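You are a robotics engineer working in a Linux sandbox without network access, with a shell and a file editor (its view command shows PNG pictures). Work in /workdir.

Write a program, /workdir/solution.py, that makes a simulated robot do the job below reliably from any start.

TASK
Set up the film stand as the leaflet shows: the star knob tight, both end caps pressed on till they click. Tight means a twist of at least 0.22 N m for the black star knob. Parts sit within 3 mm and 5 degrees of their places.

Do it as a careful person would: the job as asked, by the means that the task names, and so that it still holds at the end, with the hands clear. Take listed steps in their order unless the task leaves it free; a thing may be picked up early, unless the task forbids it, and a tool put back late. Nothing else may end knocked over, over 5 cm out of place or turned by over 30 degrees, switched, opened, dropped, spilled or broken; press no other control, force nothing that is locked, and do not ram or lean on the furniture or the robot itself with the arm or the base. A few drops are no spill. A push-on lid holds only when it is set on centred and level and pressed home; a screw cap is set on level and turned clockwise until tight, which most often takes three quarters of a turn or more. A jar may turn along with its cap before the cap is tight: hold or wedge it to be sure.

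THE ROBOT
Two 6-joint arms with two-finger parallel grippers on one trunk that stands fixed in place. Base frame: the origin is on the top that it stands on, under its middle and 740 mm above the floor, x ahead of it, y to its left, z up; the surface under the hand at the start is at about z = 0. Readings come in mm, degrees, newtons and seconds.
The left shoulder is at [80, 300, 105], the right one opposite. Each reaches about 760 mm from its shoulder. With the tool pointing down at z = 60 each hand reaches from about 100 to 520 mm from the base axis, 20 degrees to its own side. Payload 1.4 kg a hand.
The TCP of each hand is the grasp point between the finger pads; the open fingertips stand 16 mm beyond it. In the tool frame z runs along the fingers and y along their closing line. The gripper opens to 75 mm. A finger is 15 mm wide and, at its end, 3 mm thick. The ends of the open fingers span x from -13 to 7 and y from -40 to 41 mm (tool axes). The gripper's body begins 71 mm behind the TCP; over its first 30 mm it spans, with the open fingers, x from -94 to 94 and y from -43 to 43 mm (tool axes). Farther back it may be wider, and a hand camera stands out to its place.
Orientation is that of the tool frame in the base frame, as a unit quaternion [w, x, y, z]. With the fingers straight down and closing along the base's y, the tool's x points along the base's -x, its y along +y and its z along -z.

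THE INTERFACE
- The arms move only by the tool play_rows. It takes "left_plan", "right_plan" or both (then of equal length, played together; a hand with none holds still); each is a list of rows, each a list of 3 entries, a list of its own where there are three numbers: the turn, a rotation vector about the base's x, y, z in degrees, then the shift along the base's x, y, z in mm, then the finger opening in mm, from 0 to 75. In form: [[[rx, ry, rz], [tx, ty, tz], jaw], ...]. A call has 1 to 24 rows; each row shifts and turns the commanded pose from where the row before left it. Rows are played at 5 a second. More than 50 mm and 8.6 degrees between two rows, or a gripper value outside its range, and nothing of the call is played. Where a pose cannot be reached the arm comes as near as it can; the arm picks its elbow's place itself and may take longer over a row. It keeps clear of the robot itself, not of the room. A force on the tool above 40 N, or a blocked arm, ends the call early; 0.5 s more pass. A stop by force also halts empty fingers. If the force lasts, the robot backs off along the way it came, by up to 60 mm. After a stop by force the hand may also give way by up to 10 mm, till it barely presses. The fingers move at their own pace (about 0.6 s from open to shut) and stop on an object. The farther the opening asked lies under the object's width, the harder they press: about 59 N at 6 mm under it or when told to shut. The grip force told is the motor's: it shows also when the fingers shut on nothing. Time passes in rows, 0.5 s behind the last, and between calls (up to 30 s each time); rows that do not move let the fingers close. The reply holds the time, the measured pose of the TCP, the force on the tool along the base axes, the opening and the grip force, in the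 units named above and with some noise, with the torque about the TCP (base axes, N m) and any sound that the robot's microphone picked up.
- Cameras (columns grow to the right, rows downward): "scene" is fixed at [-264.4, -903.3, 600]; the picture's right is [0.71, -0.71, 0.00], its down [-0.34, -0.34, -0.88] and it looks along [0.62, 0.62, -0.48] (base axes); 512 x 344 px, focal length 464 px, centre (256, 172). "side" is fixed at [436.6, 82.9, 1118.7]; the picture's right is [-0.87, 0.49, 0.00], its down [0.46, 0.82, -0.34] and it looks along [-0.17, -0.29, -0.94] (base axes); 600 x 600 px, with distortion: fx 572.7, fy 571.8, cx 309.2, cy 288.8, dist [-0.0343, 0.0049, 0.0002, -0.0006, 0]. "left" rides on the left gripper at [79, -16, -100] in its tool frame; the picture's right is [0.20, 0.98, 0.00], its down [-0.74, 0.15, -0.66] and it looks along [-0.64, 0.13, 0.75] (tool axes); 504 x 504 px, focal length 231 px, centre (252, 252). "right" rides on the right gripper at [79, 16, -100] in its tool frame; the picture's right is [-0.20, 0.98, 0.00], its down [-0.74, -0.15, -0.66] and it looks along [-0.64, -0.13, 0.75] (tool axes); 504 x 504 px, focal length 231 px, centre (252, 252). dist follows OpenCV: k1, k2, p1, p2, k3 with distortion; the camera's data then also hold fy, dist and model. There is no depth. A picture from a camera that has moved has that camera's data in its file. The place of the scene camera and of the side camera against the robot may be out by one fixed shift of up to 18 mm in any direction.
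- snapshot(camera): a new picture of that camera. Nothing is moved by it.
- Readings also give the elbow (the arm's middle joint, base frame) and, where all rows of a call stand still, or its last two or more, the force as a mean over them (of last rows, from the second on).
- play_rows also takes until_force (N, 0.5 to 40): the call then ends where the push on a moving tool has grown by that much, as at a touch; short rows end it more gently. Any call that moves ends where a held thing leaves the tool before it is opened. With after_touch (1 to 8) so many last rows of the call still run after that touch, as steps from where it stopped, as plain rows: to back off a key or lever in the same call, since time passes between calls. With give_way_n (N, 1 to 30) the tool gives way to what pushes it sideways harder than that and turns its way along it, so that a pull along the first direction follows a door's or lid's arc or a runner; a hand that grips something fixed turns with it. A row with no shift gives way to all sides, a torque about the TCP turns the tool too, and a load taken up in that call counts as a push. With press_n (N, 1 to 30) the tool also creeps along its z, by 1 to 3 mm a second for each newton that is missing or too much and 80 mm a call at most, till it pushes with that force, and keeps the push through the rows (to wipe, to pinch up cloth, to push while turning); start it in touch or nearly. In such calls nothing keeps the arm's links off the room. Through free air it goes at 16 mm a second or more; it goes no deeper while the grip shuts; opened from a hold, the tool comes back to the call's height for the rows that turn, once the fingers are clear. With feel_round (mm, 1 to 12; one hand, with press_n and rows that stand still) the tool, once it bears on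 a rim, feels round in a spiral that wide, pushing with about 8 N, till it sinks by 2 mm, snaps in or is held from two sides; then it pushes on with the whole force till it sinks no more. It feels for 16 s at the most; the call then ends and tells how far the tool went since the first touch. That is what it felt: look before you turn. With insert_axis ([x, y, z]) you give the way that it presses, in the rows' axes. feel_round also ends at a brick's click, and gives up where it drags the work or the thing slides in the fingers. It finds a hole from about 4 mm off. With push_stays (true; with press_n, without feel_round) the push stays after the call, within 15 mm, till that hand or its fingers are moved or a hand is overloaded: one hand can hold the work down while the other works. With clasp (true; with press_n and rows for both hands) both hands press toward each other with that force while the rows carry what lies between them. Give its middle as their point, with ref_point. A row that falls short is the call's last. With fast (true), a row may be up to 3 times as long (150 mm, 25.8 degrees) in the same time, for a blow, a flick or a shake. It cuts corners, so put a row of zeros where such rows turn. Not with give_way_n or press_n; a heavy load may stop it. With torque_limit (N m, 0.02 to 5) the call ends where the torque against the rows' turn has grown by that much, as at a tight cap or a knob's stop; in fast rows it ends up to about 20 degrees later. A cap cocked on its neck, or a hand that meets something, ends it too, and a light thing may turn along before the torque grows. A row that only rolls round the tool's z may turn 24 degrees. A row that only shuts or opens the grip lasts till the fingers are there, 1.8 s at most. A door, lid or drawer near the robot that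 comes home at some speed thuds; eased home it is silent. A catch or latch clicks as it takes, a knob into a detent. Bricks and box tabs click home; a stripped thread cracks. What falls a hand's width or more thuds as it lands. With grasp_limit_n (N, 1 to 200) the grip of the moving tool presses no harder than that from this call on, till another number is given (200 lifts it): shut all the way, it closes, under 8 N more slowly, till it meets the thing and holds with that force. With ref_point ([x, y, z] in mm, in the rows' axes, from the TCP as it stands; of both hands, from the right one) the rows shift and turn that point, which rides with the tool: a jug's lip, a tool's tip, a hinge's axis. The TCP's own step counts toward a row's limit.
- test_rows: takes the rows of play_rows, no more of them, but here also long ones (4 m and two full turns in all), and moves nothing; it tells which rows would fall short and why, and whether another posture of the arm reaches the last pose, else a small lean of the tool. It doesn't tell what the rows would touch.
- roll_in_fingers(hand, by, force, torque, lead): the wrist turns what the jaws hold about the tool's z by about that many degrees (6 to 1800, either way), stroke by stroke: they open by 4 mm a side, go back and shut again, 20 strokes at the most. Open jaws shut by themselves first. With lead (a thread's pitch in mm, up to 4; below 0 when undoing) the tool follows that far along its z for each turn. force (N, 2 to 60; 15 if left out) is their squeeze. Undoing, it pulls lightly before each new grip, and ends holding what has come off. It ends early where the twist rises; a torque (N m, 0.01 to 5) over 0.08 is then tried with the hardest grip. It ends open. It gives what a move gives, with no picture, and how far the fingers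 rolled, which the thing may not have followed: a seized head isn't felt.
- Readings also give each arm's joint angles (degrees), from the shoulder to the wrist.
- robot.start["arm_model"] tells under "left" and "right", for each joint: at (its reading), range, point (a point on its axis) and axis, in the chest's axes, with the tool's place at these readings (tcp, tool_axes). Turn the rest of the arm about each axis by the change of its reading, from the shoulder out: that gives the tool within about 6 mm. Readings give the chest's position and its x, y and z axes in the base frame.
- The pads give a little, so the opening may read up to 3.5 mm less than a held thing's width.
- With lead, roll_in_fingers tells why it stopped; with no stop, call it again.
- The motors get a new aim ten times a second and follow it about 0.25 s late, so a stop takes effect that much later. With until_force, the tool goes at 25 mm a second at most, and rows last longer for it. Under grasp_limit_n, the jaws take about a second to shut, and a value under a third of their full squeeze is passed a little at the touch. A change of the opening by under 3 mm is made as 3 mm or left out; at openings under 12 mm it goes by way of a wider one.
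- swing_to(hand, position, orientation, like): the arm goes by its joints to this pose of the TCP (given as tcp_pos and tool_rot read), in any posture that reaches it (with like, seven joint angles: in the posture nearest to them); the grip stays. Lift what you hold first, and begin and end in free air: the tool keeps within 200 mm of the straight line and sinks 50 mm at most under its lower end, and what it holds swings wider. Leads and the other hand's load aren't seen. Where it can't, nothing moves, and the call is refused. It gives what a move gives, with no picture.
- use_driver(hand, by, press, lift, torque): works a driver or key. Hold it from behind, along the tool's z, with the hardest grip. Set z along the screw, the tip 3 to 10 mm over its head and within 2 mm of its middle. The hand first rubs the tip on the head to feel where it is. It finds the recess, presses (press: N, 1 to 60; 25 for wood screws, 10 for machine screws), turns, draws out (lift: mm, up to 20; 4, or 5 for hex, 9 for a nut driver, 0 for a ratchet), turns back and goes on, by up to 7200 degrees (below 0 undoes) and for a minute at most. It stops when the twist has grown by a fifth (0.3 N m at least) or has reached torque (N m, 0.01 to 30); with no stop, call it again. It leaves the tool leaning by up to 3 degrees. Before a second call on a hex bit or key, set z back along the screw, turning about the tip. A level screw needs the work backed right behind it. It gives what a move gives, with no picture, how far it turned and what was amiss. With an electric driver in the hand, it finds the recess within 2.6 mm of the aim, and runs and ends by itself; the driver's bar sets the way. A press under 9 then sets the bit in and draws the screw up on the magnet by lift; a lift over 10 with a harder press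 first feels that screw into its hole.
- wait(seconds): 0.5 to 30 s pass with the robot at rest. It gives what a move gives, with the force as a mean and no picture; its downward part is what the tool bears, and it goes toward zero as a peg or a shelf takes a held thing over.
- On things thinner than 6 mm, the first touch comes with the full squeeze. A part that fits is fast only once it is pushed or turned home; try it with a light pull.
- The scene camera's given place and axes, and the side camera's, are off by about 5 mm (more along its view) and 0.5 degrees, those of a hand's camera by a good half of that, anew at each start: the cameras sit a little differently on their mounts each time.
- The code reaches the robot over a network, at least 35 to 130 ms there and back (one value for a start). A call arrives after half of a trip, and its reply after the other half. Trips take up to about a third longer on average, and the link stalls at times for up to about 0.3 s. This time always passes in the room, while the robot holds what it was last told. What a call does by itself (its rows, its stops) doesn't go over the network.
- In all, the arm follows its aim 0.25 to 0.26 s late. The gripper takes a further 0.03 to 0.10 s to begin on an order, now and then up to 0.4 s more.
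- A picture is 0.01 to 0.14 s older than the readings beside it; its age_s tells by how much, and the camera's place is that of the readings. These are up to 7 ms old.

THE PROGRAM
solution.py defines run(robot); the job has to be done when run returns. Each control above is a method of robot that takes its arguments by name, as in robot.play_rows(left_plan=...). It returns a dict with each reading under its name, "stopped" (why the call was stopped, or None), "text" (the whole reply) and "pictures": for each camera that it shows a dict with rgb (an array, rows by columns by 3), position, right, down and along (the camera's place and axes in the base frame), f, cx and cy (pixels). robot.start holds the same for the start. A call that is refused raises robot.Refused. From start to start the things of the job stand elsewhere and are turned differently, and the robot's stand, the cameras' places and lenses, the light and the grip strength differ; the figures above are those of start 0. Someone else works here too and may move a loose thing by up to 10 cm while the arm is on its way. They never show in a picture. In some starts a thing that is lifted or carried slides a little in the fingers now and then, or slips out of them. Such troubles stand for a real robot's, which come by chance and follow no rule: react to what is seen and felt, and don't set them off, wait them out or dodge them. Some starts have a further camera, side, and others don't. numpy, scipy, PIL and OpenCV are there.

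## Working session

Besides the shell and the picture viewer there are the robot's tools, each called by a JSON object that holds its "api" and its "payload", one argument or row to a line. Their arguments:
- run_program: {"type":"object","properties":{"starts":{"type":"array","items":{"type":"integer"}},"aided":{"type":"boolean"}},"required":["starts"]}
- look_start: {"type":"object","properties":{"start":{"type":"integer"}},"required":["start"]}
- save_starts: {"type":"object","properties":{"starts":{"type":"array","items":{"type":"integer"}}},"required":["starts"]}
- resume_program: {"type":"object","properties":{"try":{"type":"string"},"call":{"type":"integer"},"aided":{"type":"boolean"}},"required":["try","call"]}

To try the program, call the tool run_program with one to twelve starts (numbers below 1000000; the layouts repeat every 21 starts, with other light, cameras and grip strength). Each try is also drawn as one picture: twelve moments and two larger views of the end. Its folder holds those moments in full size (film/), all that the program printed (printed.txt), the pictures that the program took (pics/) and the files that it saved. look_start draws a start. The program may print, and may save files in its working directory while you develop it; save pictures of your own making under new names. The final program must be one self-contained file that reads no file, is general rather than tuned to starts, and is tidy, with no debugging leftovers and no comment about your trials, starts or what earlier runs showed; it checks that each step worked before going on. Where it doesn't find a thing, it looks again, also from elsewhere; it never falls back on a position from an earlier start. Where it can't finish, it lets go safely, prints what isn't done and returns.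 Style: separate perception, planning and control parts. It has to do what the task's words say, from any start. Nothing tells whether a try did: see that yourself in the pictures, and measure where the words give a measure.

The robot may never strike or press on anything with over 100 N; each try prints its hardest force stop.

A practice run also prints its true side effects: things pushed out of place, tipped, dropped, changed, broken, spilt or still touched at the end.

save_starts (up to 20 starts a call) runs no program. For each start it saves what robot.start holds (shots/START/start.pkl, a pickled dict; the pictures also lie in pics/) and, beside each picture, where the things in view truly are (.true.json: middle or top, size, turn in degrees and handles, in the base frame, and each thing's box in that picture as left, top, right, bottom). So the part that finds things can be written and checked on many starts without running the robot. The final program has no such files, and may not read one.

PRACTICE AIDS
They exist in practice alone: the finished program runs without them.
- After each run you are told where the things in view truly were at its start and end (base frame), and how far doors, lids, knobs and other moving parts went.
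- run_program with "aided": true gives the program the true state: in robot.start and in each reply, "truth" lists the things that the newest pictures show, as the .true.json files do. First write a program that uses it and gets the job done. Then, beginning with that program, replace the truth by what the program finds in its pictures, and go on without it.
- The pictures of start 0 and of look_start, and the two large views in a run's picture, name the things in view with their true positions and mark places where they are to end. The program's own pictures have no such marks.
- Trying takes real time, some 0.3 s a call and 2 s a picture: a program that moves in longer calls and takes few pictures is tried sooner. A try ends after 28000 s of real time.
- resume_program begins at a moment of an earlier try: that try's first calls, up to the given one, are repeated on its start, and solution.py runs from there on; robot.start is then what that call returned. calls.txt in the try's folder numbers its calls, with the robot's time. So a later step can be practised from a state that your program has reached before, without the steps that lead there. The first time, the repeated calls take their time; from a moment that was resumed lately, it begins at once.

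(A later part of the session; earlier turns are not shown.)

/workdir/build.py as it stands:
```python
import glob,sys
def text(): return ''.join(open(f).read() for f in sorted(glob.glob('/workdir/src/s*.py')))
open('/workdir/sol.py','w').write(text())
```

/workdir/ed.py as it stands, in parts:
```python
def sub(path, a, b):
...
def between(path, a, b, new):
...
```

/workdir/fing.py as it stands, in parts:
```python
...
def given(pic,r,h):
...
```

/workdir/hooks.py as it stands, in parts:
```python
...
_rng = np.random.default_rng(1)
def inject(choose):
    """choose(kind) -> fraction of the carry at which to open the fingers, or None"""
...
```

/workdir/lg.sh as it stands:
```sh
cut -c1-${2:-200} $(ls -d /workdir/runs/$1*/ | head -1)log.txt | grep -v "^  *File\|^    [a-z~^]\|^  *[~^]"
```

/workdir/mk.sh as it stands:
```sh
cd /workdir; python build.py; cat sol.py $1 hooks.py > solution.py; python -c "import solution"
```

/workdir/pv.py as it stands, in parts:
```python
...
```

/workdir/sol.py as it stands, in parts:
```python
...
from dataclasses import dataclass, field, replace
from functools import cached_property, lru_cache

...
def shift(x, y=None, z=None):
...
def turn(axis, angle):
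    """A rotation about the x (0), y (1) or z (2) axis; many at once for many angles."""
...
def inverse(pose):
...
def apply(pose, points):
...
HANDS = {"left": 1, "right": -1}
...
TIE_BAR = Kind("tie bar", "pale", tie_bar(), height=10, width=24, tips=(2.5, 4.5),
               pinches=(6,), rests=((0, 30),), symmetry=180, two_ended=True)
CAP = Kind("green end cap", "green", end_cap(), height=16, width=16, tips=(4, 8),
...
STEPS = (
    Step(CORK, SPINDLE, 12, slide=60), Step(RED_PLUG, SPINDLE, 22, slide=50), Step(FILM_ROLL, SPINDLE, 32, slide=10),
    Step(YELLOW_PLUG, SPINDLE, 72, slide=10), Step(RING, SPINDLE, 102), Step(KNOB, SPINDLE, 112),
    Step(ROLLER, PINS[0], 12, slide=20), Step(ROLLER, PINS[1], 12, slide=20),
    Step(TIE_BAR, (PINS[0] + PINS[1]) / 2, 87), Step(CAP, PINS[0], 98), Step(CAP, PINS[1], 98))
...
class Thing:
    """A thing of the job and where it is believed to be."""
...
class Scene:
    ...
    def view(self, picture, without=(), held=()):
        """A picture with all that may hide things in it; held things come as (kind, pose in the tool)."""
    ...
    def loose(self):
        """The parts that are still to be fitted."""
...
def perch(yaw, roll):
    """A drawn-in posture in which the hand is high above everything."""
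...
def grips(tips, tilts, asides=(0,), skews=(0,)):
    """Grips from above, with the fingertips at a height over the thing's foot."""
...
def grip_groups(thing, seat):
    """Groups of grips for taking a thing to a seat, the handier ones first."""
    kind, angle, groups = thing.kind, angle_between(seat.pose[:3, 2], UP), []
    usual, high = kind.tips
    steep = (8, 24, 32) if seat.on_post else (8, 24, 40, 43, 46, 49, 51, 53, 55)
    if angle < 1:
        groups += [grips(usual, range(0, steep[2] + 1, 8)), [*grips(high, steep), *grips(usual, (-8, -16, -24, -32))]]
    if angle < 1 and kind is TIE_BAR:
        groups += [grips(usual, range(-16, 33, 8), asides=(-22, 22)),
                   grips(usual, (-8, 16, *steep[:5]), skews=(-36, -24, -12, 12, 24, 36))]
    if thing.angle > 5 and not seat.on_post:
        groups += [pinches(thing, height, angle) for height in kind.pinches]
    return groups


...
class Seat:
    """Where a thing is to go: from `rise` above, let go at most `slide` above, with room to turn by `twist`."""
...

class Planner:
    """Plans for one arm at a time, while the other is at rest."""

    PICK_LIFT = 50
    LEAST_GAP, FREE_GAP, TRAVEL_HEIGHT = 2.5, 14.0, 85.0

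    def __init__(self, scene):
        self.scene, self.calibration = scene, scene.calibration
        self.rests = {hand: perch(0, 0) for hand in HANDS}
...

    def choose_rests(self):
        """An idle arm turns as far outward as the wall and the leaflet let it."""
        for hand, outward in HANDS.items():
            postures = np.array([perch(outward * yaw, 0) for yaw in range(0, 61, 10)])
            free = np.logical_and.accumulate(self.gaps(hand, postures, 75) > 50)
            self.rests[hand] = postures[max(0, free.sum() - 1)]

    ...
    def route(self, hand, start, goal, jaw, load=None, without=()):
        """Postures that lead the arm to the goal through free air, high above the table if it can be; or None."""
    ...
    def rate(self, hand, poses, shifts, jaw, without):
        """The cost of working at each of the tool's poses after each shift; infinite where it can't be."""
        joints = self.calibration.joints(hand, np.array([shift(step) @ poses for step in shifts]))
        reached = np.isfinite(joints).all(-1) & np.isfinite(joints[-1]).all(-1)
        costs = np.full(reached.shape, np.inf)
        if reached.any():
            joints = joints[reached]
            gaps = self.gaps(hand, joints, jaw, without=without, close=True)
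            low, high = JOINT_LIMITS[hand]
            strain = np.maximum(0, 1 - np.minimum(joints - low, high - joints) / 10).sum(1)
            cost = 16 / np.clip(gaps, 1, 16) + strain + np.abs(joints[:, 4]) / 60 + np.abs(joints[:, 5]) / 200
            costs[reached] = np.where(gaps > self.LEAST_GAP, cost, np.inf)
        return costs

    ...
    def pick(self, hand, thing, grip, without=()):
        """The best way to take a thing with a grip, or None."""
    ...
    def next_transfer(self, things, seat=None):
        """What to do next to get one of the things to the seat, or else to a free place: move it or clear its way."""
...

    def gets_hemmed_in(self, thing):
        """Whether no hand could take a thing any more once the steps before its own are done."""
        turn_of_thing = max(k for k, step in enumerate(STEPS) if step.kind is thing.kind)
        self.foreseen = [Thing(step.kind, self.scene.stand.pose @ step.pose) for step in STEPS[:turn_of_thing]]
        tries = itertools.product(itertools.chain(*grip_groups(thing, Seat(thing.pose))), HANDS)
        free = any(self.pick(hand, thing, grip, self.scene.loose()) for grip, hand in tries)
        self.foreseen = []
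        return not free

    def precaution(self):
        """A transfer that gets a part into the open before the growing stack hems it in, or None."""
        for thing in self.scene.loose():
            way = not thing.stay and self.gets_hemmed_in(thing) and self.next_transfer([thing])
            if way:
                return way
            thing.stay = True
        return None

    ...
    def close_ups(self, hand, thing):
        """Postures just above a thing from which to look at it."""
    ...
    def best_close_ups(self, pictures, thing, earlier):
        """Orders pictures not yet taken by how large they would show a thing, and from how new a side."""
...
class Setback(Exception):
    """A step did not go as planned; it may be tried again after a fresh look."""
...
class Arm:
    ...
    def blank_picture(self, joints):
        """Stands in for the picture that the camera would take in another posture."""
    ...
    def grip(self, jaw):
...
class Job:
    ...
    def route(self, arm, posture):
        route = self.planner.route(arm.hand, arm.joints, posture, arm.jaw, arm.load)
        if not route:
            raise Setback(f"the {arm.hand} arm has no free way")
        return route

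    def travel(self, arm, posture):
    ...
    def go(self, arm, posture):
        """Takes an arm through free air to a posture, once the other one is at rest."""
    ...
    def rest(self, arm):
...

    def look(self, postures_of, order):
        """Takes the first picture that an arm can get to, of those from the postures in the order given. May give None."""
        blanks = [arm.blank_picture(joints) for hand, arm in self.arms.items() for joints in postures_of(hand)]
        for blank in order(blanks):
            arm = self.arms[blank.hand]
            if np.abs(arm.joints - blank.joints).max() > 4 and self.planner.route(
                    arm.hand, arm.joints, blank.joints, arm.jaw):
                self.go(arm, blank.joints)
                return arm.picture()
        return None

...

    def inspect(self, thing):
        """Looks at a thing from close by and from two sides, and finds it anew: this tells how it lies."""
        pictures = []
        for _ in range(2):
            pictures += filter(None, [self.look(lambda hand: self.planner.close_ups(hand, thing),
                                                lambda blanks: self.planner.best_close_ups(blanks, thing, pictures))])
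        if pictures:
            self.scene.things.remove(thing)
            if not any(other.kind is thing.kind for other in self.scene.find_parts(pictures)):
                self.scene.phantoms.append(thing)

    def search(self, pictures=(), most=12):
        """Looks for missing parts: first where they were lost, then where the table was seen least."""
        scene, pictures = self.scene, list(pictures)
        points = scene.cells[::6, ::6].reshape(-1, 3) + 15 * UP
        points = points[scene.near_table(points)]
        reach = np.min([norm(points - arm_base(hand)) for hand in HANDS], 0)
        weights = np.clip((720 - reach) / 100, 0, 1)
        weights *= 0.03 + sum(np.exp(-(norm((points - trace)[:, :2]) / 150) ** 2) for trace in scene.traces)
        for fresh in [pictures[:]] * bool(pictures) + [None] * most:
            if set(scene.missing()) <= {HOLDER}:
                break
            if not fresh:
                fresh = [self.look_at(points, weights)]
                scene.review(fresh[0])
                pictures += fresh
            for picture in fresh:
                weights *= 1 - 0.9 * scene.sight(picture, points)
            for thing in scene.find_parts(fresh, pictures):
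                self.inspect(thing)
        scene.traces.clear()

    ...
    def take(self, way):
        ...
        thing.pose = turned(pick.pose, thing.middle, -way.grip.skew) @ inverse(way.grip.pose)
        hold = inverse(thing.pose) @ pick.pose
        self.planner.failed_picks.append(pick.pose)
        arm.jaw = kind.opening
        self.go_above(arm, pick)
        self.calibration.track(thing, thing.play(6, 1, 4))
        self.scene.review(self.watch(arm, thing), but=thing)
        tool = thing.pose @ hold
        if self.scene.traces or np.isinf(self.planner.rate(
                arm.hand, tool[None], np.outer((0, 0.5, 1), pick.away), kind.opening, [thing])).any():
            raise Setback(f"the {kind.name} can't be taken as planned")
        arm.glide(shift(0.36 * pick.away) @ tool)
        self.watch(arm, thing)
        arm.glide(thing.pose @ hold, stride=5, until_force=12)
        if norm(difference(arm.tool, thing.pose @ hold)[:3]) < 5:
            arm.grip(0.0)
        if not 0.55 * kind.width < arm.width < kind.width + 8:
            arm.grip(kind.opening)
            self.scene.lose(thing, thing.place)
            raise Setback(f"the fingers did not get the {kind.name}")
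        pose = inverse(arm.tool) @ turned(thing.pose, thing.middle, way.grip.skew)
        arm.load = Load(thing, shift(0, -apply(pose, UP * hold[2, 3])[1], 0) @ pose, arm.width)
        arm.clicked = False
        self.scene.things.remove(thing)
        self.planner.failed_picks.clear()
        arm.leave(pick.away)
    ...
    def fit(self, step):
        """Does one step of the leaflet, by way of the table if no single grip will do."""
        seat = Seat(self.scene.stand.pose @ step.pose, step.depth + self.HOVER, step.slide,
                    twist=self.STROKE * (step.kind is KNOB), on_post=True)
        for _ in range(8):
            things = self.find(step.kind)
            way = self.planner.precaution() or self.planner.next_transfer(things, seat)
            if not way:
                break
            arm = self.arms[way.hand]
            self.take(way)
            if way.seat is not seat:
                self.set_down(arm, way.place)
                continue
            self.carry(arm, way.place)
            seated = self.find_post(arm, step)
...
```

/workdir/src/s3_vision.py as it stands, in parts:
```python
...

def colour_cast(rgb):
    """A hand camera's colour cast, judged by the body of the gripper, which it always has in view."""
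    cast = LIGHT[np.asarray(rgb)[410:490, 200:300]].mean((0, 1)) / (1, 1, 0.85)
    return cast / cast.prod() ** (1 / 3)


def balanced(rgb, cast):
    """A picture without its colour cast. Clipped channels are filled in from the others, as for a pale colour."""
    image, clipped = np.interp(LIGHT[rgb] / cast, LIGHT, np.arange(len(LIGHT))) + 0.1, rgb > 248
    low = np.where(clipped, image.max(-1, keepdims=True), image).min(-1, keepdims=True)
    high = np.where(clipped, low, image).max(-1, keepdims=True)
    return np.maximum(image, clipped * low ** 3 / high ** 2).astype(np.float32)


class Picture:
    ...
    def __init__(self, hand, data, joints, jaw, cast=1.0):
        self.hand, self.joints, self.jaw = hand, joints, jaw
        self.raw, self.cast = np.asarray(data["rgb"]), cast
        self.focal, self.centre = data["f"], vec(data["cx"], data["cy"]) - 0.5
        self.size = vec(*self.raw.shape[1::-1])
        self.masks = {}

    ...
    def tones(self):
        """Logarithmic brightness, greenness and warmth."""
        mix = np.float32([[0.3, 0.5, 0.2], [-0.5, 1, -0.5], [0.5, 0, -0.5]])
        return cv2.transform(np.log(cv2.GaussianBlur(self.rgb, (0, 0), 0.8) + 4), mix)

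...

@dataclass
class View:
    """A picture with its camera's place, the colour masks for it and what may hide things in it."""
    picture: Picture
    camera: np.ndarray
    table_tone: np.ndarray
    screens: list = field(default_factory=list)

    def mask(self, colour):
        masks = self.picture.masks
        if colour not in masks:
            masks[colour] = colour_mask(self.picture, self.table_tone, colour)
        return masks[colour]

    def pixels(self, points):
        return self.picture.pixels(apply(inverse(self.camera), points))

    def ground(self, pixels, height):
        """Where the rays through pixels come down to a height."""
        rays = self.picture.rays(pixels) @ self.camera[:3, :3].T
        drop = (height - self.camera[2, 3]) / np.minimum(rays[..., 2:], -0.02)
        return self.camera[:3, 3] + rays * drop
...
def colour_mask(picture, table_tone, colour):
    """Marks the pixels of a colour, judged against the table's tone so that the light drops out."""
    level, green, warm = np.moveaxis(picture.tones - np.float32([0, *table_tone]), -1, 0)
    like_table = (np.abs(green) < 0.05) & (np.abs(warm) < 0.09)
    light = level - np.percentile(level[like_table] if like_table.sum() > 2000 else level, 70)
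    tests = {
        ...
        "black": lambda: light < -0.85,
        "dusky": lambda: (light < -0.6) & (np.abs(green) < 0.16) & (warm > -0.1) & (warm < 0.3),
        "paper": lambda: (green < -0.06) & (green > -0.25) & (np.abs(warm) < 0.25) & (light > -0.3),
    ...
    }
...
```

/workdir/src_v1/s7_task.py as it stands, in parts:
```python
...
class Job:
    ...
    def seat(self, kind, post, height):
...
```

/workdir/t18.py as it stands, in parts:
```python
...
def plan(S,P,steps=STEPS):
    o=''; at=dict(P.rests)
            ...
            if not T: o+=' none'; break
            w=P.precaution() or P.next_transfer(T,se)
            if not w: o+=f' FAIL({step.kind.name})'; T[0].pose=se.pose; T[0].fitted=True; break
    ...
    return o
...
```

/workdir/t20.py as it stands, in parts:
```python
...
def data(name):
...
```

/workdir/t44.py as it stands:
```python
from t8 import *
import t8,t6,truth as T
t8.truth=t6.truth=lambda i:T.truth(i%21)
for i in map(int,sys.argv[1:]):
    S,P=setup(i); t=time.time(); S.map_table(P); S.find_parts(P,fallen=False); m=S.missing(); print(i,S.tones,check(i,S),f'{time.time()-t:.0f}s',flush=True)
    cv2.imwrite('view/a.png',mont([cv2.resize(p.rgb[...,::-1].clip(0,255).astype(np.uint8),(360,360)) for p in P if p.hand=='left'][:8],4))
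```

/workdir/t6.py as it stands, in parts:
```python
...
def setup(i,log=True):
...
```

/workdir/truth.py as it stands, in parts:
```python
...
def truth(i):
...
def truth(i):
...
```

View /workdir/view/a.png

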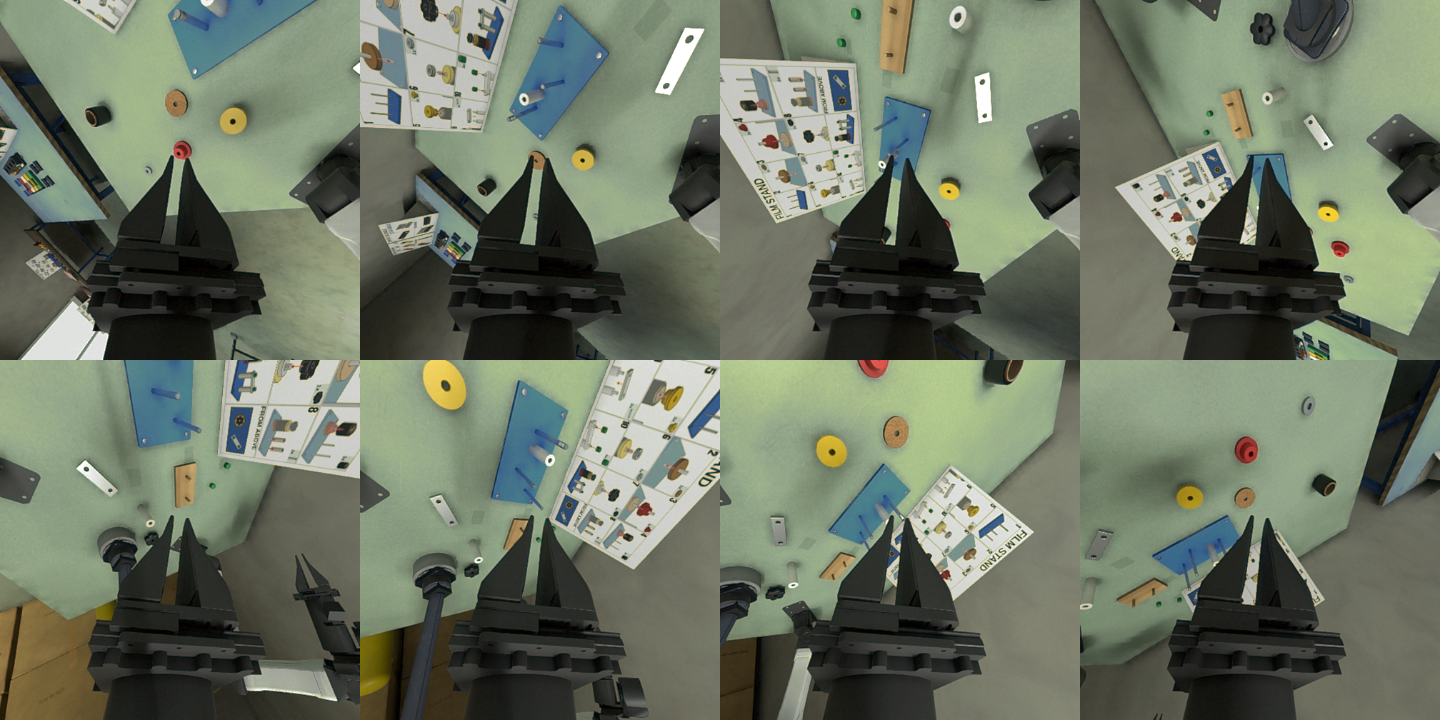

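```bash
cd /workdir; sed -i 's/clipped \* low \*\* 3 \/ high \*\* 2/clipped * low ** 2 \/ high/' src/s3_vision.py; cat > t45.py <<'E'
from t6 import *
import t6,truth as T
t6.truth=lambda i:T.truth(i%21)
S,P=setup(65); p=P[0]; v=S.view(p)
for q in (p,):
    t=q.tones[160,122:152]-np.r_[0,v.table_tone]; print(np.c_[q.raw[160,122:152],t].round(2))
E
python -W ignore t45.py
```

```text
65 [True, True] rlllllllrllrrlrr [364. 126.] -44.9 None None None [0.16 0.04] 3.7 1.0
[[ 21.    52.    63.     3.84  -0.02   0.19]
 [ 22.    51.    62.     3.84  -0.06   0.24]
 [ 20.    50.    60.     3.81  -0.05   0.23]
 [ 17.    45.    56.     3.75  -0.05   0.21]
 [ 15.    43.    55.     3.72  -0.03   0.19]
 [  9.    40.    52.     3.79  -0.02   0.17]
 [ 15.    52.    65.     4.06  -0.05   0.23]
 [ 54.    97.   108.     4.38  -0.1    0.3 ]
 [ 72.   116.   128.     4.45  -0.12   0.32]
 [ 36.    74.    86.     4.19  -0.09   0.27]
 [  9.    39.    51.     3.71   0.01   0.13]
 [  0.    24.    37.     3.25   0.19  -0.13]
 [  0.    26.    42.     3.2    0.19  -0.18]
 [ 10.    38.    55.     3.45   0.02  -0.  ]
 [ 10.    40.    58.     3.57  -0.03   0.04]
 [  9.    40.    59.     3.57  -0.01   0.01]
 [  8.    40.    58.     3.58   0.01   0.  ]
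 [  9.    41.    59.     3.58   0.02   0.  ]
 [  9.    42.    59.     3.58   0.02  -0.  ]
 [  9.    41.    59.     3.58   0.02  -0.01]
 [  8.    40.    59.     3.57   0.02  -0.02]
 [  8.    41.    59.     3.58   0.03  -0.01]
 [  9.    42.    59.     3.59   0.02   0.  ]
 [  8.    40.    58.     3.57   0.02   0.  ]
 [  8.    39.    57.     3.56   0.01  -0.  ]
 [  9.    40.    59.     3.56   0.     0.01]
 [ 10.    40.    58.     3.56   0.     0.02]
 [  8.    38.    55.     3.53   0.01   0.01]
 [  7.    37.    54.     3.49   0.02   0.  ]
 [  7.    36.    52.     3.44   0.05  -0.02]]
```

```bash
cd /workdir; cat > e5.py <<'E'
from ed import *
sub('3','cv2.transform(np.log(cv2.GaussianBlur(self.rgb, (0, 0), 0.8) + 4), mix)','cv2.transform(np.log(balanced(cv2.GaussianBlur(self.raw, (0, 0), 0.8), self.cast) + 4), mix)')
E
python e5.py; python -W ignore t44.py 65
```

```text
65 [True, True] rlllllllrllrrlrr [364. 126.] -44.9 None None None [0.16 0.04] 4.8 1.2
65 {'left': array([0.16, 0.04], dtype=float32), 'right': array([0.14, 0.03], dtype=float32)} roll:0.51,dz0 | err [ 1.  2. -0.] max 6 31s
```

```bash
cd /workdir; cat > e6.py <<'E'
from ed import *
sub('3','"dusky": lambda: (light < -0.6) & (np.abs(green) < 0.16) & (warm > -0.1) & (warm < 0.3),',
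 '"dusky": lambda: (light < -0.6) & (np.abs(green) < 0.16) & (np.abs(warm - 0.1) < 0.2) | (light < -1.6),')
between('3','LIGHT = ','def colour_cast','''LEVELS = np.arange(1024.0)
LIGHT = np.where(LEVELS > 10, ((LEVELS + 14) / 269) ** 2.4, LEVELS / 3295)  # the light that an sRGB level stands for


''')
sub('3','''    image, clipped = np.interp(LIGHT[rgb] / cast, LIGHT, np.arange(len(LIGHT))) + 0.1, rgb > 248
''','''    levels = np.interp(LIGHT[:256, None, None] / cast, LIGHT, LEVELS).astype(np.float32) + 0.1
    image, clipped = cv2.LUT(rgb, levels), rgb > 248
''')
sub('3','clipped * low ** 2 / high).astype(np.float32)','clipped * low ** 2 / high)')
sub('3','self.raw, self.cast = np.asarray(data["rgb"]), cast','self.raw, self.cast = np.ascontiguousarray(data["rgb"], np.uint8), cast')
sub('3','''        return cv2.transform(np.log(balanced(cv2.GaussianBlur(self.raw, (0, 0), 0.8), self.cast) + 4), mix)''','''        return cv2.transform(np.log(balanced(cv2.GaussianBlur(self.raw, (0, 0), 0.8), self.cast) + 4), mix)''')
sub('2','pinches=(6,), rests=((0, 30),), symmetry=180','pinches=(6,), rests=((0, 58), (90, 90)), symmetry=180')
sub('5','''    if thing.angle > 5 and not seat.on_post:
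''','''    if angle < 1 and not seat.on_post:
        groups += [grips(high, steep[-5:], asides=(-6,))]
    if thing.angle > 45 and kind is TIE_BAR:
        on_edge = shift(0, kind.width / 2, kind.height / 2) @ turn(0, 90)
        groups += [[replace(grip, pose=on_edge @ grip.pose) for grip in grips(15, range(-16, 41, 8))]]
    if thing.angle > 5 and not seat.on_post:
''')
between('5','class Planner:','    def choose_rests','''@dataclass
class Planner:
    """Plans for one arm at a time, while the other is at rest."""
    scene: Scene
    least_gap: float = 2.5  # round the hand where it takes or leaves a thing
    foreseen: tuple = ()  # things to reckon with that are not there yet
    rests: dict = field(default_factory=lambda: {hand: perch(0, 0) for hand in HANDS})
    failed_picks: list = field(default_factory=list)

    PICK_LIFT, FREE_GAP, TRAVEL_HEIGHT = 50, 14.0, 85.0

    @property
    def calibration(self):
        return self.scene.calibration

    @property
    def tighter(self):
        """The same planner with less of a margin."""
        return replace(self, least_gap=self.least_gap - 1.5)

''')
sub('5','gaps > self.LEAST_GAP','gaps > self.least_gap')
between('5','    def gets_hemmed_in','    def precaution','''    def can_take(self, thing):
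        tries = itertools.product(itertools.chain(*grip_groups(thing, Seat(thing.pose))), HANDS)
        return any(self.pick(hand, thing, grip, self.scene.loose()) for grip, hand in tries)

    def gets_hemmed_in(self, thing):
        """Whether the steps before a thing's own would take away the room that a hand needs to take it."""
        turn_of_thing = max(k for k, step in enumerate(STEPS) if step.kind is thing.kind)
        stack = tuple(Thing(step.kind, self.scene.stand.pose @ step.pose) for step in STEPS[:turn_of_thing])
        return any(not replace(now, foreseen=stack).can_take(thing) and now.can_take(thing)
                   for now in (self, replace(self, least_gap=6)))

''')
sub('7','''            way = self.planner.precaution() or self.planner.next_transfer(things, seat)
''','''            way = (self.planner.precaution() or self.planner.next_transfer(things, seat)
                   or self.planner.tighter.next_transfer(things, seat))
''')
sub('7','np.isinf(self.planner.rate(','np.isinf(self.planner.tighter.tighter.rate(')
sub('7','''        route = self.planner.route(arm.hand, arm.joints, posture, arm.jaw, arm.load)
        if not route:
            raise Setback(f"the {arm.hand} arm has no free way")
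        return route
''','''        """A free way for an arm to a posture, by way of its rest if need be."""
        for stops in ([arm.joints, posture], [arm.joints, self.planner.rests[arm.hand], posture]):
            legs = [self.planner.route(arm.hand, a, b, arm.jaw, arm.load) for a, b in zip(stops, stops[1:])]
            if all(legs):
                return sum(legs, [])
        raise Setback(f"the {arm.hand} arm has no free way")
''')
between('7','    def look(self','    def inspect','''    def look(self, postures_of, order, earlier):
        """Takes a picture from the first new posture that an arm can get to, in the order given. May give None."""
        used = [(it.hand, it.joints) for it in (*self.arms.values(), *earlier)]
        blanks = [arm.blank_picture(joints) for hand, arm in self.arms.items() for joints in postures_of(hand)
                  if all(np.abs(joints - other).max() > 4 for whose, other in used if whose == hand)]
        for blank in order(blanks):
            arm = self.arms[blank.hand]
            if self.planner.route(arm.hand, arm.joints, blank.joints, arm.jaw):
                self.go(arm, blank.joints)
                return arm.picture()
        return None

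    def look_at(self, points, weights, without=(), earlier=()):
        """Takes the picture that shows most of the weighted points."""
        order = partial(self.planner.best_views, points=points, weights=weights, without=without)
        picture = self.look(self.planner.lookouts, order, earlier)
        if not picture:
            raise Setback("there is no place to look from")
        return picture

''')
sub('7','''            pictures += filter(None, [self.look(lambda hand: self.planner.close_ups(hand, thing),
                                                lambda blanks: self.planner.best_close_ups(blanks, thing, pictures))])
''','''            order = partial(self.planner.best_close_ups, thing=thing, earlier=pictures)
            pictures += filter(None, [self.look(partial(self.planner.close_ups, thing=thing), order, pictures)])
''')
sub('7','fresh = [self.look_at(points, weights)]','fresh = [self.look_at(points, weights, earlier=pictures)]')
sub('7','''        if not 0.55 * kind.width < arm.width < kind.width + 8:
''','''        width = np.ptp(apply(inverse(way.grip.pose), kind.shape.corners)[:, 1])
        if not 0.55 * width < arm.width < width + 8:
''')
sub('1','cached_property, lru_cache','cached_property, lru_cache, partial')
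E
python e6.py; python build.py; sed -i 's/w=P.precaution() or P.next_transfer(T,se)/w=P.precaution() or P.next_transfer(T,se) or P.tighter.next_transfer(T,se)/' t18.py; python -W ignore t44.py 65 > o1 & python -W ignore t18.py 10 19 13; wait; cat o1; grep -n "grip " runs/038*/log.txt | awk '{print $NF}' | sort -n | uniq -c | awk '{printf "%s ", $2}'
```

```text
10 [0, 0]  rlr>r30 disr8 plur8 rolr8 plur8 rinr16 knor16 rlrr32b rlr>r55:19b rlrr24 barr8 capr8 capr8 54s
19 [0, 0]  rlr>l8 disl16 plu>l53:25b plul16 roll16 plu>l40:15b plul16 rinl16 knol32:12b rlrl8 rlrl16 barr32 capl8 capl8 34s
13 [0, 0]  disl8 plul8 roll16 plul8 rinl16 knol8 rlrl32 rlr>l53:16 rlrl16 barl32b capl8 capl16 19s
65 [True, True] rlllllllrllrrlrr [364. 125.] -45.0 None None None [0.16 0.04] 4.0 1.3
65 {'left': array([0.16, 0.04], dtype=float32), 'right': array([0.14, 0.03], dtype=float32)}  | err [ 1.  2. -0.] max 7 26s
14.6 14.7 14.8 14.9 20.2 20.3 20.4 20.5 20.6 20.7 20.9 22.7 22.8 22.9 23.0 23.1 29.9 30.0 30.1 30.7 35.0 40.5 40.6 40.7 40.8 40.9 41.0 41.1 41.2 41.3 51.3 51.4 51.8 52.1 52.5 52.6 52.7 52.8 54.1 54.2 54.6 54.8 56.9 57.0 57.6 58.3 58.5 
```

```bash
cd /workdir; grep -h real runs/038*/log.txt; cat > x1.py <<'E'
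_seen = {}
def _choose(kind):
    n = _seen[kind] = _seen.get(kind, 0) + 1
    if n in ((1, 3) if kind.count == 2 else (1,)) and _rng.random() < 0.75:
        return float(_rng.choice([40, 70, 110, 160, 900]))
_run0 = run
def run(robot):
    global _rng
    _seen.clear(); _rng = np.random.default_rng(int(abs(robot.start['left_tcp_pos'][0] * 1000 + robot.start['right_tcp_pos'][2] * 10)))
    if not _R.get('injected'): inject(_choose); _R['injected'] = 1
    _run0(robot)
E
bash mk.sh x1.py
```

```text
[450 950s] real 1124.2079186439514
[496 846s] real 744.2667992115021
[451 756s] real 522.3805115222931
[516 952s] real 783.9230070114136
[230 615s] real 863.0223581790924
[384 744s] real 507.69331431388855
```

{"api": "run_program", "payload": {
  "starts": [63,67,69,81],
  "aided": true
}}

```text
start 63: the program ran to its end; ended at 1206 s after 585 calls; force stops 0; side effects: none; picture: runs/041_start63/film.png
truly, at the start (base frame, mm): cork brake disc middle [344.0, 16.0, 5.0], turned -126.0 degrees; red core plug middle [520.0, 46.0, 15.0], turned 92.0 degrees; black film roll middle [454.0, -71.0, 30.0], turned 80.0 degrees; yellow core plug middle [146.0, -27.0, 15.0], turned 171.0 degrees; steel pressure ring middle [390.0, 150.0, 5.0], turned -4.0 degrees; white guide roller middle [481.0, -252.0, 38.0], turned 125.0 degrees; white guide roller middle [253.0, -227.0, 38.0], turned -173.0 degrees; tie bar middle [238.0, -198.0, 5.0], turned 162.0 degrees; black star knob middle [371.0, -678.0, 12.0], turned -105.0 degrees; green end cap middle [250.0, -327.0, 8.0], turned -105.0 degrees; green end cap middle [266.0, -587.0, 8.0], turned 151.0 degrees; roller holder middle [420.0, -485.0, 20.0], turned -90.0 degrees; leaflet middle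 [634.0, -231.0, 133.0], turned -97.0 degrees
truly, at the end (base frame, mm): cork brake disc middle [370.0, -201.0, 17.0], turned -162.0 degrees; red core plug middle [370.0, -200.0, 37.0], turned 83.0 degrees; black film roll middle [370.0, -200.0, 62.0], turned 60.0 degrees; yellow core plug middle [369.0, -200.0, 87.0], turned 126.0 degrees; steel pressure ring middle [370.0, -201.0, 107.0], turned -44.0 degrees; white guide roller middle [390.0, -330.0, 50.0], turned 9.0 degrees; white guide roller middle [350.0, -286.0, 50.0], turned 133.0 degrees; tie bar middle [370.0, -308.0, 92.0], turned -48.0 degrees; black star knob middle [370.0, -200.0, 124.0], turned -16.0 degrees; green end cap middle [390.0, -330.0, 106.0], turned -69.0 degrees; green end cap middle [350.0, -285.0, 106.0], turned -157.0 degrees; roller holder middle [420.0, -485.0, 20.0], turned -90.0 degrees; leaflet middle [634.0, -231.0, 133.0], turned -97.0 degrees
Setback: the yellow core plug is not where it was.
Setback: the steel pressure ring slipped out of the fingers.
Setback: the white guide roller slipped out of the fingers.
Setback: there is no way to bring the white guide roller to its place.
Setback: there is no way to bring the white guide roller to its place.
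Setback: the white guide roller slipped out of the fingers.
Setback: the tie bar slipped out of the fingers.

start 67: the program ran to its end; ended at 1788 s after 698 calls; force stops 0; side effects: none; picture: runs/041_start67/film.png
truly, at the start (base frame, mm): cork brake disc middle [286.0, 267.0, 5.0], turned -158.0 degrees; red core plug middle [525.0, 181.0, 15.0], turned 150.0 degrees; black film roll middle [440.0, 275.0, 30.0], turned 46.0 degrees; yellow core plug middle [548.0, 334.0, 15.0], turned 8.0 degrees; steel pressure ring middle [413.0, 19.0, 5.0], turned 157.0 degrees; white guide roller middle [387.0, -10.0, 38.0], turned 91.0 degrees; white guide roller middle [234.0, -18.0, 38.0], turned 117.0 degrees; tie bar middle [218.0, 181.0, 5.0], turned -92.0 degrees; black star knob middle [118.0, -61.0, 12.0], turned -176.0 degrees; green end cap middle [153.0, 130.0, 8.0], turned 105.0 degrees; green end cap middle [272.0, -163.0, 8.0], turned -83.0 degrees; roller holder middle [202.0, -110.0, 20.0], turned -135.0 degrees; leaflet middle [556.0, -75.0, 133.0], turned -143.0 degrees
truly, at the end (base frame, mm): 
Setback: the yellow core plug slipped out of the fingers.
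Setback: the yellow core plug slipped out of the fingers.
Setback: the fingers did not get the yellow core plug.
Setback: the yellow core plug is not where it was.
Setback: the black star knob slipped out of the fingers.
Setback: the black star knob slipped out of the fingers.
Setback: the white guide roller slipped out of the fingers.
Setback: the white guide roller slipped out of the fingers.
Setback: the tie bar slipped out of the fingers.
Setback: there is no way to bring the tie bar to its place.
Setback: there is no way to bring the tie bar to its place.
Setback: there is no way to bring the tie bar to its place.
Setback: there is no way to bring the tie bar to its place.
Setback: there is no way to bring the tie bar to its place.
Setback: there is no way to bring the tie bar to its place.
Setback: there is no way to bring the tie bar to its place.
Setback: there is no way to bring the tie bar to its place.
Setback: there is no way to bring the tie bar to its place.
Can't finish: the tie bar could not be fitted. Not fitted: tie bar, green end cap, green end cap.

start 69: the program ran to its end; ended at 1285 s after 472 calls; force stops 0; side effects: none; picture: runs/041_start69/film.png
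truly, at the start (base frame, mm): cork brake disc middle [486.0, -20.0, 5.0], turned -46.0 degrees; red core plug middle [301.0, 41.0, 15.0], turned -20.0 degrees; black film roll middle [461.0, -267.0, 30.0], turned -61.0 degrees; yellow core plug middle [249.0, -268.0, 15.0], turned -162.0 degrees; steel pressure ring middle [325.0, 150.0, 5.0], turned 171.0 degrees; white guide roller middle [429.0, -571.0, 38.0], turned -52.0 degrees; white guide roller middle [233.0, -487.0, 38.0], turned 95.0 degrees; tie bar middle [283.0, -412.0, 5.0], turned 108.0 degrees; black star knob middle [310.0, -661.0, 12.0], turned 87.0 degrees; green end cap middle [182.0, -303.0, 8.0], turned 134.0 degrees; green end cap middle [148.0, -496.0, 8.0], turned 47.0 degrees; roller holder middle [420.0, -485.0, 20.0], turned -90.0 degrees; leaflet middle [633.0, -295.0, 133.0], turned -87.0 degrees
truly, at the end (base frame, mm): cork brake disc middle [370.0, -200.0, 17.0], turned -42.0 degrees; red core plug middle [370.0, -199.0, 37.0], turned -92.0 degrees; black film roll middle [370.0, -200.0, 62.0], turned 21.0 degrees; yellow core plug middle [370.0, -201.0, 87.0], turned -128.0 degrees; steel pressure ring middle [325.0, 148.0, 5.0], turned 174.0 degrees; white guide roller middle [429.0, -571.0, 38.0], turned -52.0 degrees; white guide roller middle [233.0, -487.0, 38.0], turned 95.0 degrees; tie bar middle [283.0, -412.0, 5.0], turned 108.0 degrees; black star knob middle [310.0, -661.0, 12.0], turned 87.0 degrees; green end cap middle [182.0, -303.0, 8.0], turned 134.0 degrees; green end cap middle [148.0, -496.0, 8.0], turned 47.0 degrees; roller holder middle [420.0, -485.0, 20.0], turned -90.0 degrees; leaflet middle [633.0, -295.0, 133.0], turned -87.0 degrees
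Setback: the cork brake disc slipped out of the fingers.
Setback: the red core plug is not where it was.
Setback: the red core plug slipped out of the fingers.
Setback: the red core plug slipped out of the fingers.
Setback: the black film roll slipped out of the fingers.
Setback: the yellow core plug slipped out of the fingers.
Setback: the steel pressure ring slipped out of the fingers.
Setback: the steel pressure ring is not where it was.
Setback: there is no way to bring the steel pressure ring to its place.
Setback: there is no way to bring the steel pressure ring to its place.
Setback: there is no way to bring the steel pressure ring to its place.
Setback: there is no way to bring the steel pressure ring to its place.
Setback: there is no way to bring the steel pressure ring to its place.
Setback: the steel pressure ring is not where it was.
Setback: there is no way to bring the steel pressure ring to its place.
Setback: there is no way to bring the steel pressure ring to its place.
Can't finish: the steel pressure ring could not be fitted. Not fitted: steel pressure ring, black star knob, white guide roller, white guide roller, tie bar, green end cap, green end cap.

start 81: the program ran to its end; ended at 1080 s after 596 calls; force stops 0; side effects: none; picture: runs/041_start81/film.png
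truly, at the start (base frame, mm): cork brake disc middle [356.0, 434.0, 5.0], turned 73.0 degrees; red core plug middle [437.0, 541.0, 15.0], turned 108.0 degrees; black film roll middle [228.0, 291.0, 30.0], turned 10.0 degrees; yellow core plug middle [314.0, 626.0, 15.0], turned -132.0 degrees; steel pressure ring middle [470.0, 359.0, 5.0], turned 171.0 degrees; white guide roller middle [487.0, -15.0, 38.0], turned 134.0 degrees; white guide roller middle [391.0, 110.0, 38.0], turned 65.0 degrees; tie bar middle [248.0, 148.0, 5.0], turned 153.0 degrees; black star knob middle [406.0, -153.0, 12.0], turned -151.0 degrees; green end cap middle [495.0, 168.0, 8.0], turned -10.0 degrees; green end cap middle [260.0, 42.0, 8.0], turned 40.0 degrees; leaflet middle [630.0, 191.0, 133.0], turned -94.0 degrees; roller holder middle [420.0, 15.0, 20.0], turned -90.0 degrees
truly, at the end (base frame, mm): cork brake disc middle [370.0, 300.0, 17.0], turned 44.0 degrees; red core plug middle [370.0, 299.0, 37.0], turned 51.0 degrees; black film roll middle [370.0, 299.0, 62.0], turned 128.0 degrees; yellow core plug middle [370.0, 299.0, 87.0], turned 172.0 degrees; steel pressure ring middle [369.0, 300.0, 107.0], turned -167.0 degrees; white guide roller middle [390.0, 169.0, 50.0], turned 150.0 degrees; white guide roller middle [350.0, 215.0, 50.0], turned 60.0 degrees; tie bar middle [370.0, 192.0, 92.0], turned 132.0 degrees; black star knob middle [370.0, 300.0, 124.0], turned -91.0 degrees; green end cap middle [390.0, 170.0, 106.0], turned 63.0 degrees; green end cap middle [350.0, 215.0, 106.0], turned 77.0 degrees; roller holder middle [420.0, 15.0, 20.0], turned -90.0 degrees; leaflet middle [630.0, 191.0, 133.0], turned -94.0 degrees
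Setback: the cork brake disc slipped out of the fingers.
Setback: the red core plug slipped out of the fingers.
Setback: the black film roll slipped out of the fingers.
Setback: the steel pressure ring slipped out of the fingers.
Setback: the steel pressure ring slipped out of the fingers.
Setback: the black star knob does not sit well in the fingers.
Setback: the white guide roller slipped out of the fingers.
Setback: the white guide roller slipped out of the fingers.
Setback: the tie bar slipped out of the fingers.
Setback: the green end cap slipped out of the fingers.
Setback: the green end cap slipped out of the fingers.
```

```bash
cd /workdir; cat > lg2.sh <<'E'
bash /workdir/lg.sh $1 ${4:-190} | awk -F'[][ ]' -v a=$2 -v b=$3 '$2>=a && $2<=b' | grep -v "STATE\|obs film\|'until_force'\| load \|sunk\|look \|ODD.*left the tool\|LOSE"
E
n=$(grep -n "DROP steel" runs/041_start69/log.txt | head -1 | sed 's/.*\[\([0-9]*\) [0-9]*s\].*/\1/'); bash lg2.sh 041_start69 $n 999 | head -40; echo; n=$(grep -n "DROP tie" runs/041_start67/log.txt | head -1 | sed 's/.*\[\([0-9]*\) [0-9]*s\].*/\1/'); bash lg2.sh 041_start67 $n 999 | head -16
```

```text
[395 845s] DROP steel pressure ring [320. 134.  89.]
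[397 850s] SETBACK the steel pressure ring slipped out of the fingers
[401 856s] parts 12 [] | steel pressure ring [327. 149.   5.] a0 q0.84 TRUE [325.0, 148.0, 5.0] a0
[407 870s] parts 12 [] | steel pressure ring [599. 411.  16.] a90 q0.53 TRUE [325.0, 148.0, 5.0] a0
[407 870s] PLAN steel pressure ring [595.38 414.05  16.  ] left tilt 25 cost 7.2 lift 30/30 back 0 skew 0.0 from 90deg/tool 42 PARK [368.96  98.39   6.12] at 23deg
[410 880s] obs steel pressure ring None [603.  407.6  16. ]
[410 880s] SETBACK the steel pressure ring is not where it was
[413 888s] parts 11 ['steel pressure ring']
[415 894s] parts 11 ['steel pressure ring']
[417 898s] parts 11 ['steel pressure ring']
[419 903s] parts 11 ['steel pressure ring']
[422 910s] parts 12 [] | steel pressure ring [327. 148.   5.] a0 q0.73 TRUE [325.0, 148.0, 5.0] a0
[428 922s] parts 11 ['steel pressure ring']
[431 931s] parts 11 ['steel pressure ring']
[433 939s] parts 11 ['steel pressure ring']
[436 947s] parts 12 [] | steel pressure ring [ 27. 366.  20.] a80! q0.60 TRUE [325.0, 148.0, 5.0] a0
[436 947s] PLAN None
[436 947s] PLAN None
[436 947s] SETBACK there is no way to bring the steel pressure ring to its place
[439 984s] parts 11 ['steel pressure ring']
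[442 993s] parts 12 [] | steel pressure ring [ 26. 366.  20.] a78! q0.59 TRUE [325.0, 148.0, 5.0] a0
[442 993s] PLAN None
[442 993s] PLAN None
[442 993s] SETBACK there is no way to bring the steel pressure ring to its place
[445 1030s] parts 11 ['steel pressure ring']
[448 1039s] parts 12 [] | steel pressure ring [ 27. 366.  20.] a79! q0.63 TRUE [325.0, 148.0, 5.0] a0
[448 1039s] PLAN None
[448 1039s] PLAN None
[448 1039s] SETBACK there is no way to bring the steel pressure ring to its place
[451 1076s] parts 11 ['steel pressure ring']
[454 1085s] parts 12 [] | steel pressure ring [ 25. 257.  20.] a78! q0.55 TRUE [325.0, 148.0, 5.0] a0
[454 1085s] PLAN None
[454 1085s] PLAN None
[454 1085s] SETBACK there is no way to bring the steel pressure ring to its place
[457 1124s] parts 11 ['steel pressure ring']
[460 1137s] parts 12 [] | steel pressure ring [ 27. 366.  20.] a78! q0.62 TRUE [325.0, 148.0, 5.0] a0
[460 1137s] PLAN None
[460 1137s] PLAN None
[460 1137s] SETBACK there is no way to bring the steel pressure ring to its place
[463 1174s] parts 12 [] | steel pressure ring [ 54. 401.  19.] a76! q0.56 TRUE [325.0, 148.0, 5.0] a0

[586 1242s] DROP tie bar [275. 105. 149.]
[587 1245s] ODD l 7 [ 29.2 -75.2  -6.2] {} [296.7, 65.5, 139.1] F [-1.9, 1.9, -1.2] M [-0.01, -0.02, 0.0] w 0.0 ['heard: thud']
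[588 1246s] SETBACK the tie bar slipped out of the fingers
[593 1258s] seat 0 tie bar s0.29 sh0.91 n143 [-3.  -0.2 -5.7]
[593 1258s] seat 21.0 tie bar s0.22 sh1.00 n171 [-4.  -0.5 17.1]
[596 1266s] seat 0 tie bar s0.20 sh0.83 n100 [-1.3  0.7 -1.8]
[596 1266s] seat 21.0 tie bar s0.28 sh1.00 n162 [ 2.1  0.1 13.9]
[599 1274s] seat 0 tie bar s0.28 sh0.93 n148 [-3.4 -0.2 -5.5]
[599 1274s] seat 21.0 tie bar s0.22 sh1.00 n169 [-4.  -0.1 13.3]
[601 1278s] parts 12 [] | tie bar [268. 139.   5.] a0 q0.81 
[607 1291s] parts 12 [] | tie bar [268. 140.   5.] a0 q0.74 
[607 1291s] PLAN None
[607 1291s] PLAN None
[607 1291s] SETBACK there is no way to bring the tie bar to its place
[610 1328s] parts 12 [] | tie bar [267. 140.   5.] a0 q0.86 
[616 1342s] parts 12 [] | tie bar [267. 141.   5.] a0 q0.75 
```

```bash
cd /workdir; bash lg.sh 041_start69 150 | awk -F'[][ ]' '$2>=401 && $2<=407' | grep "look\|STATE"; python -W ignore pv.py 041_start69 480 401f 404lw 407lw 428lw 436f 041_start67:607f; python - <<'E'
import cv2
a=cv2.imread('/workdir/view/a.png'); print(a.shape)
E
```

```text
[401 856s] look right [54. 21. 60. 70. -0. 60.]
[401 856s] STATE inspect
[404 864s] look left [-34. -18. 139.  19.   3. -15.]
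[407 870s] look right [62. 29. 86. 23. -2. 17.]
[407 870s] STATE inspected
(960, 1440, 3)
```

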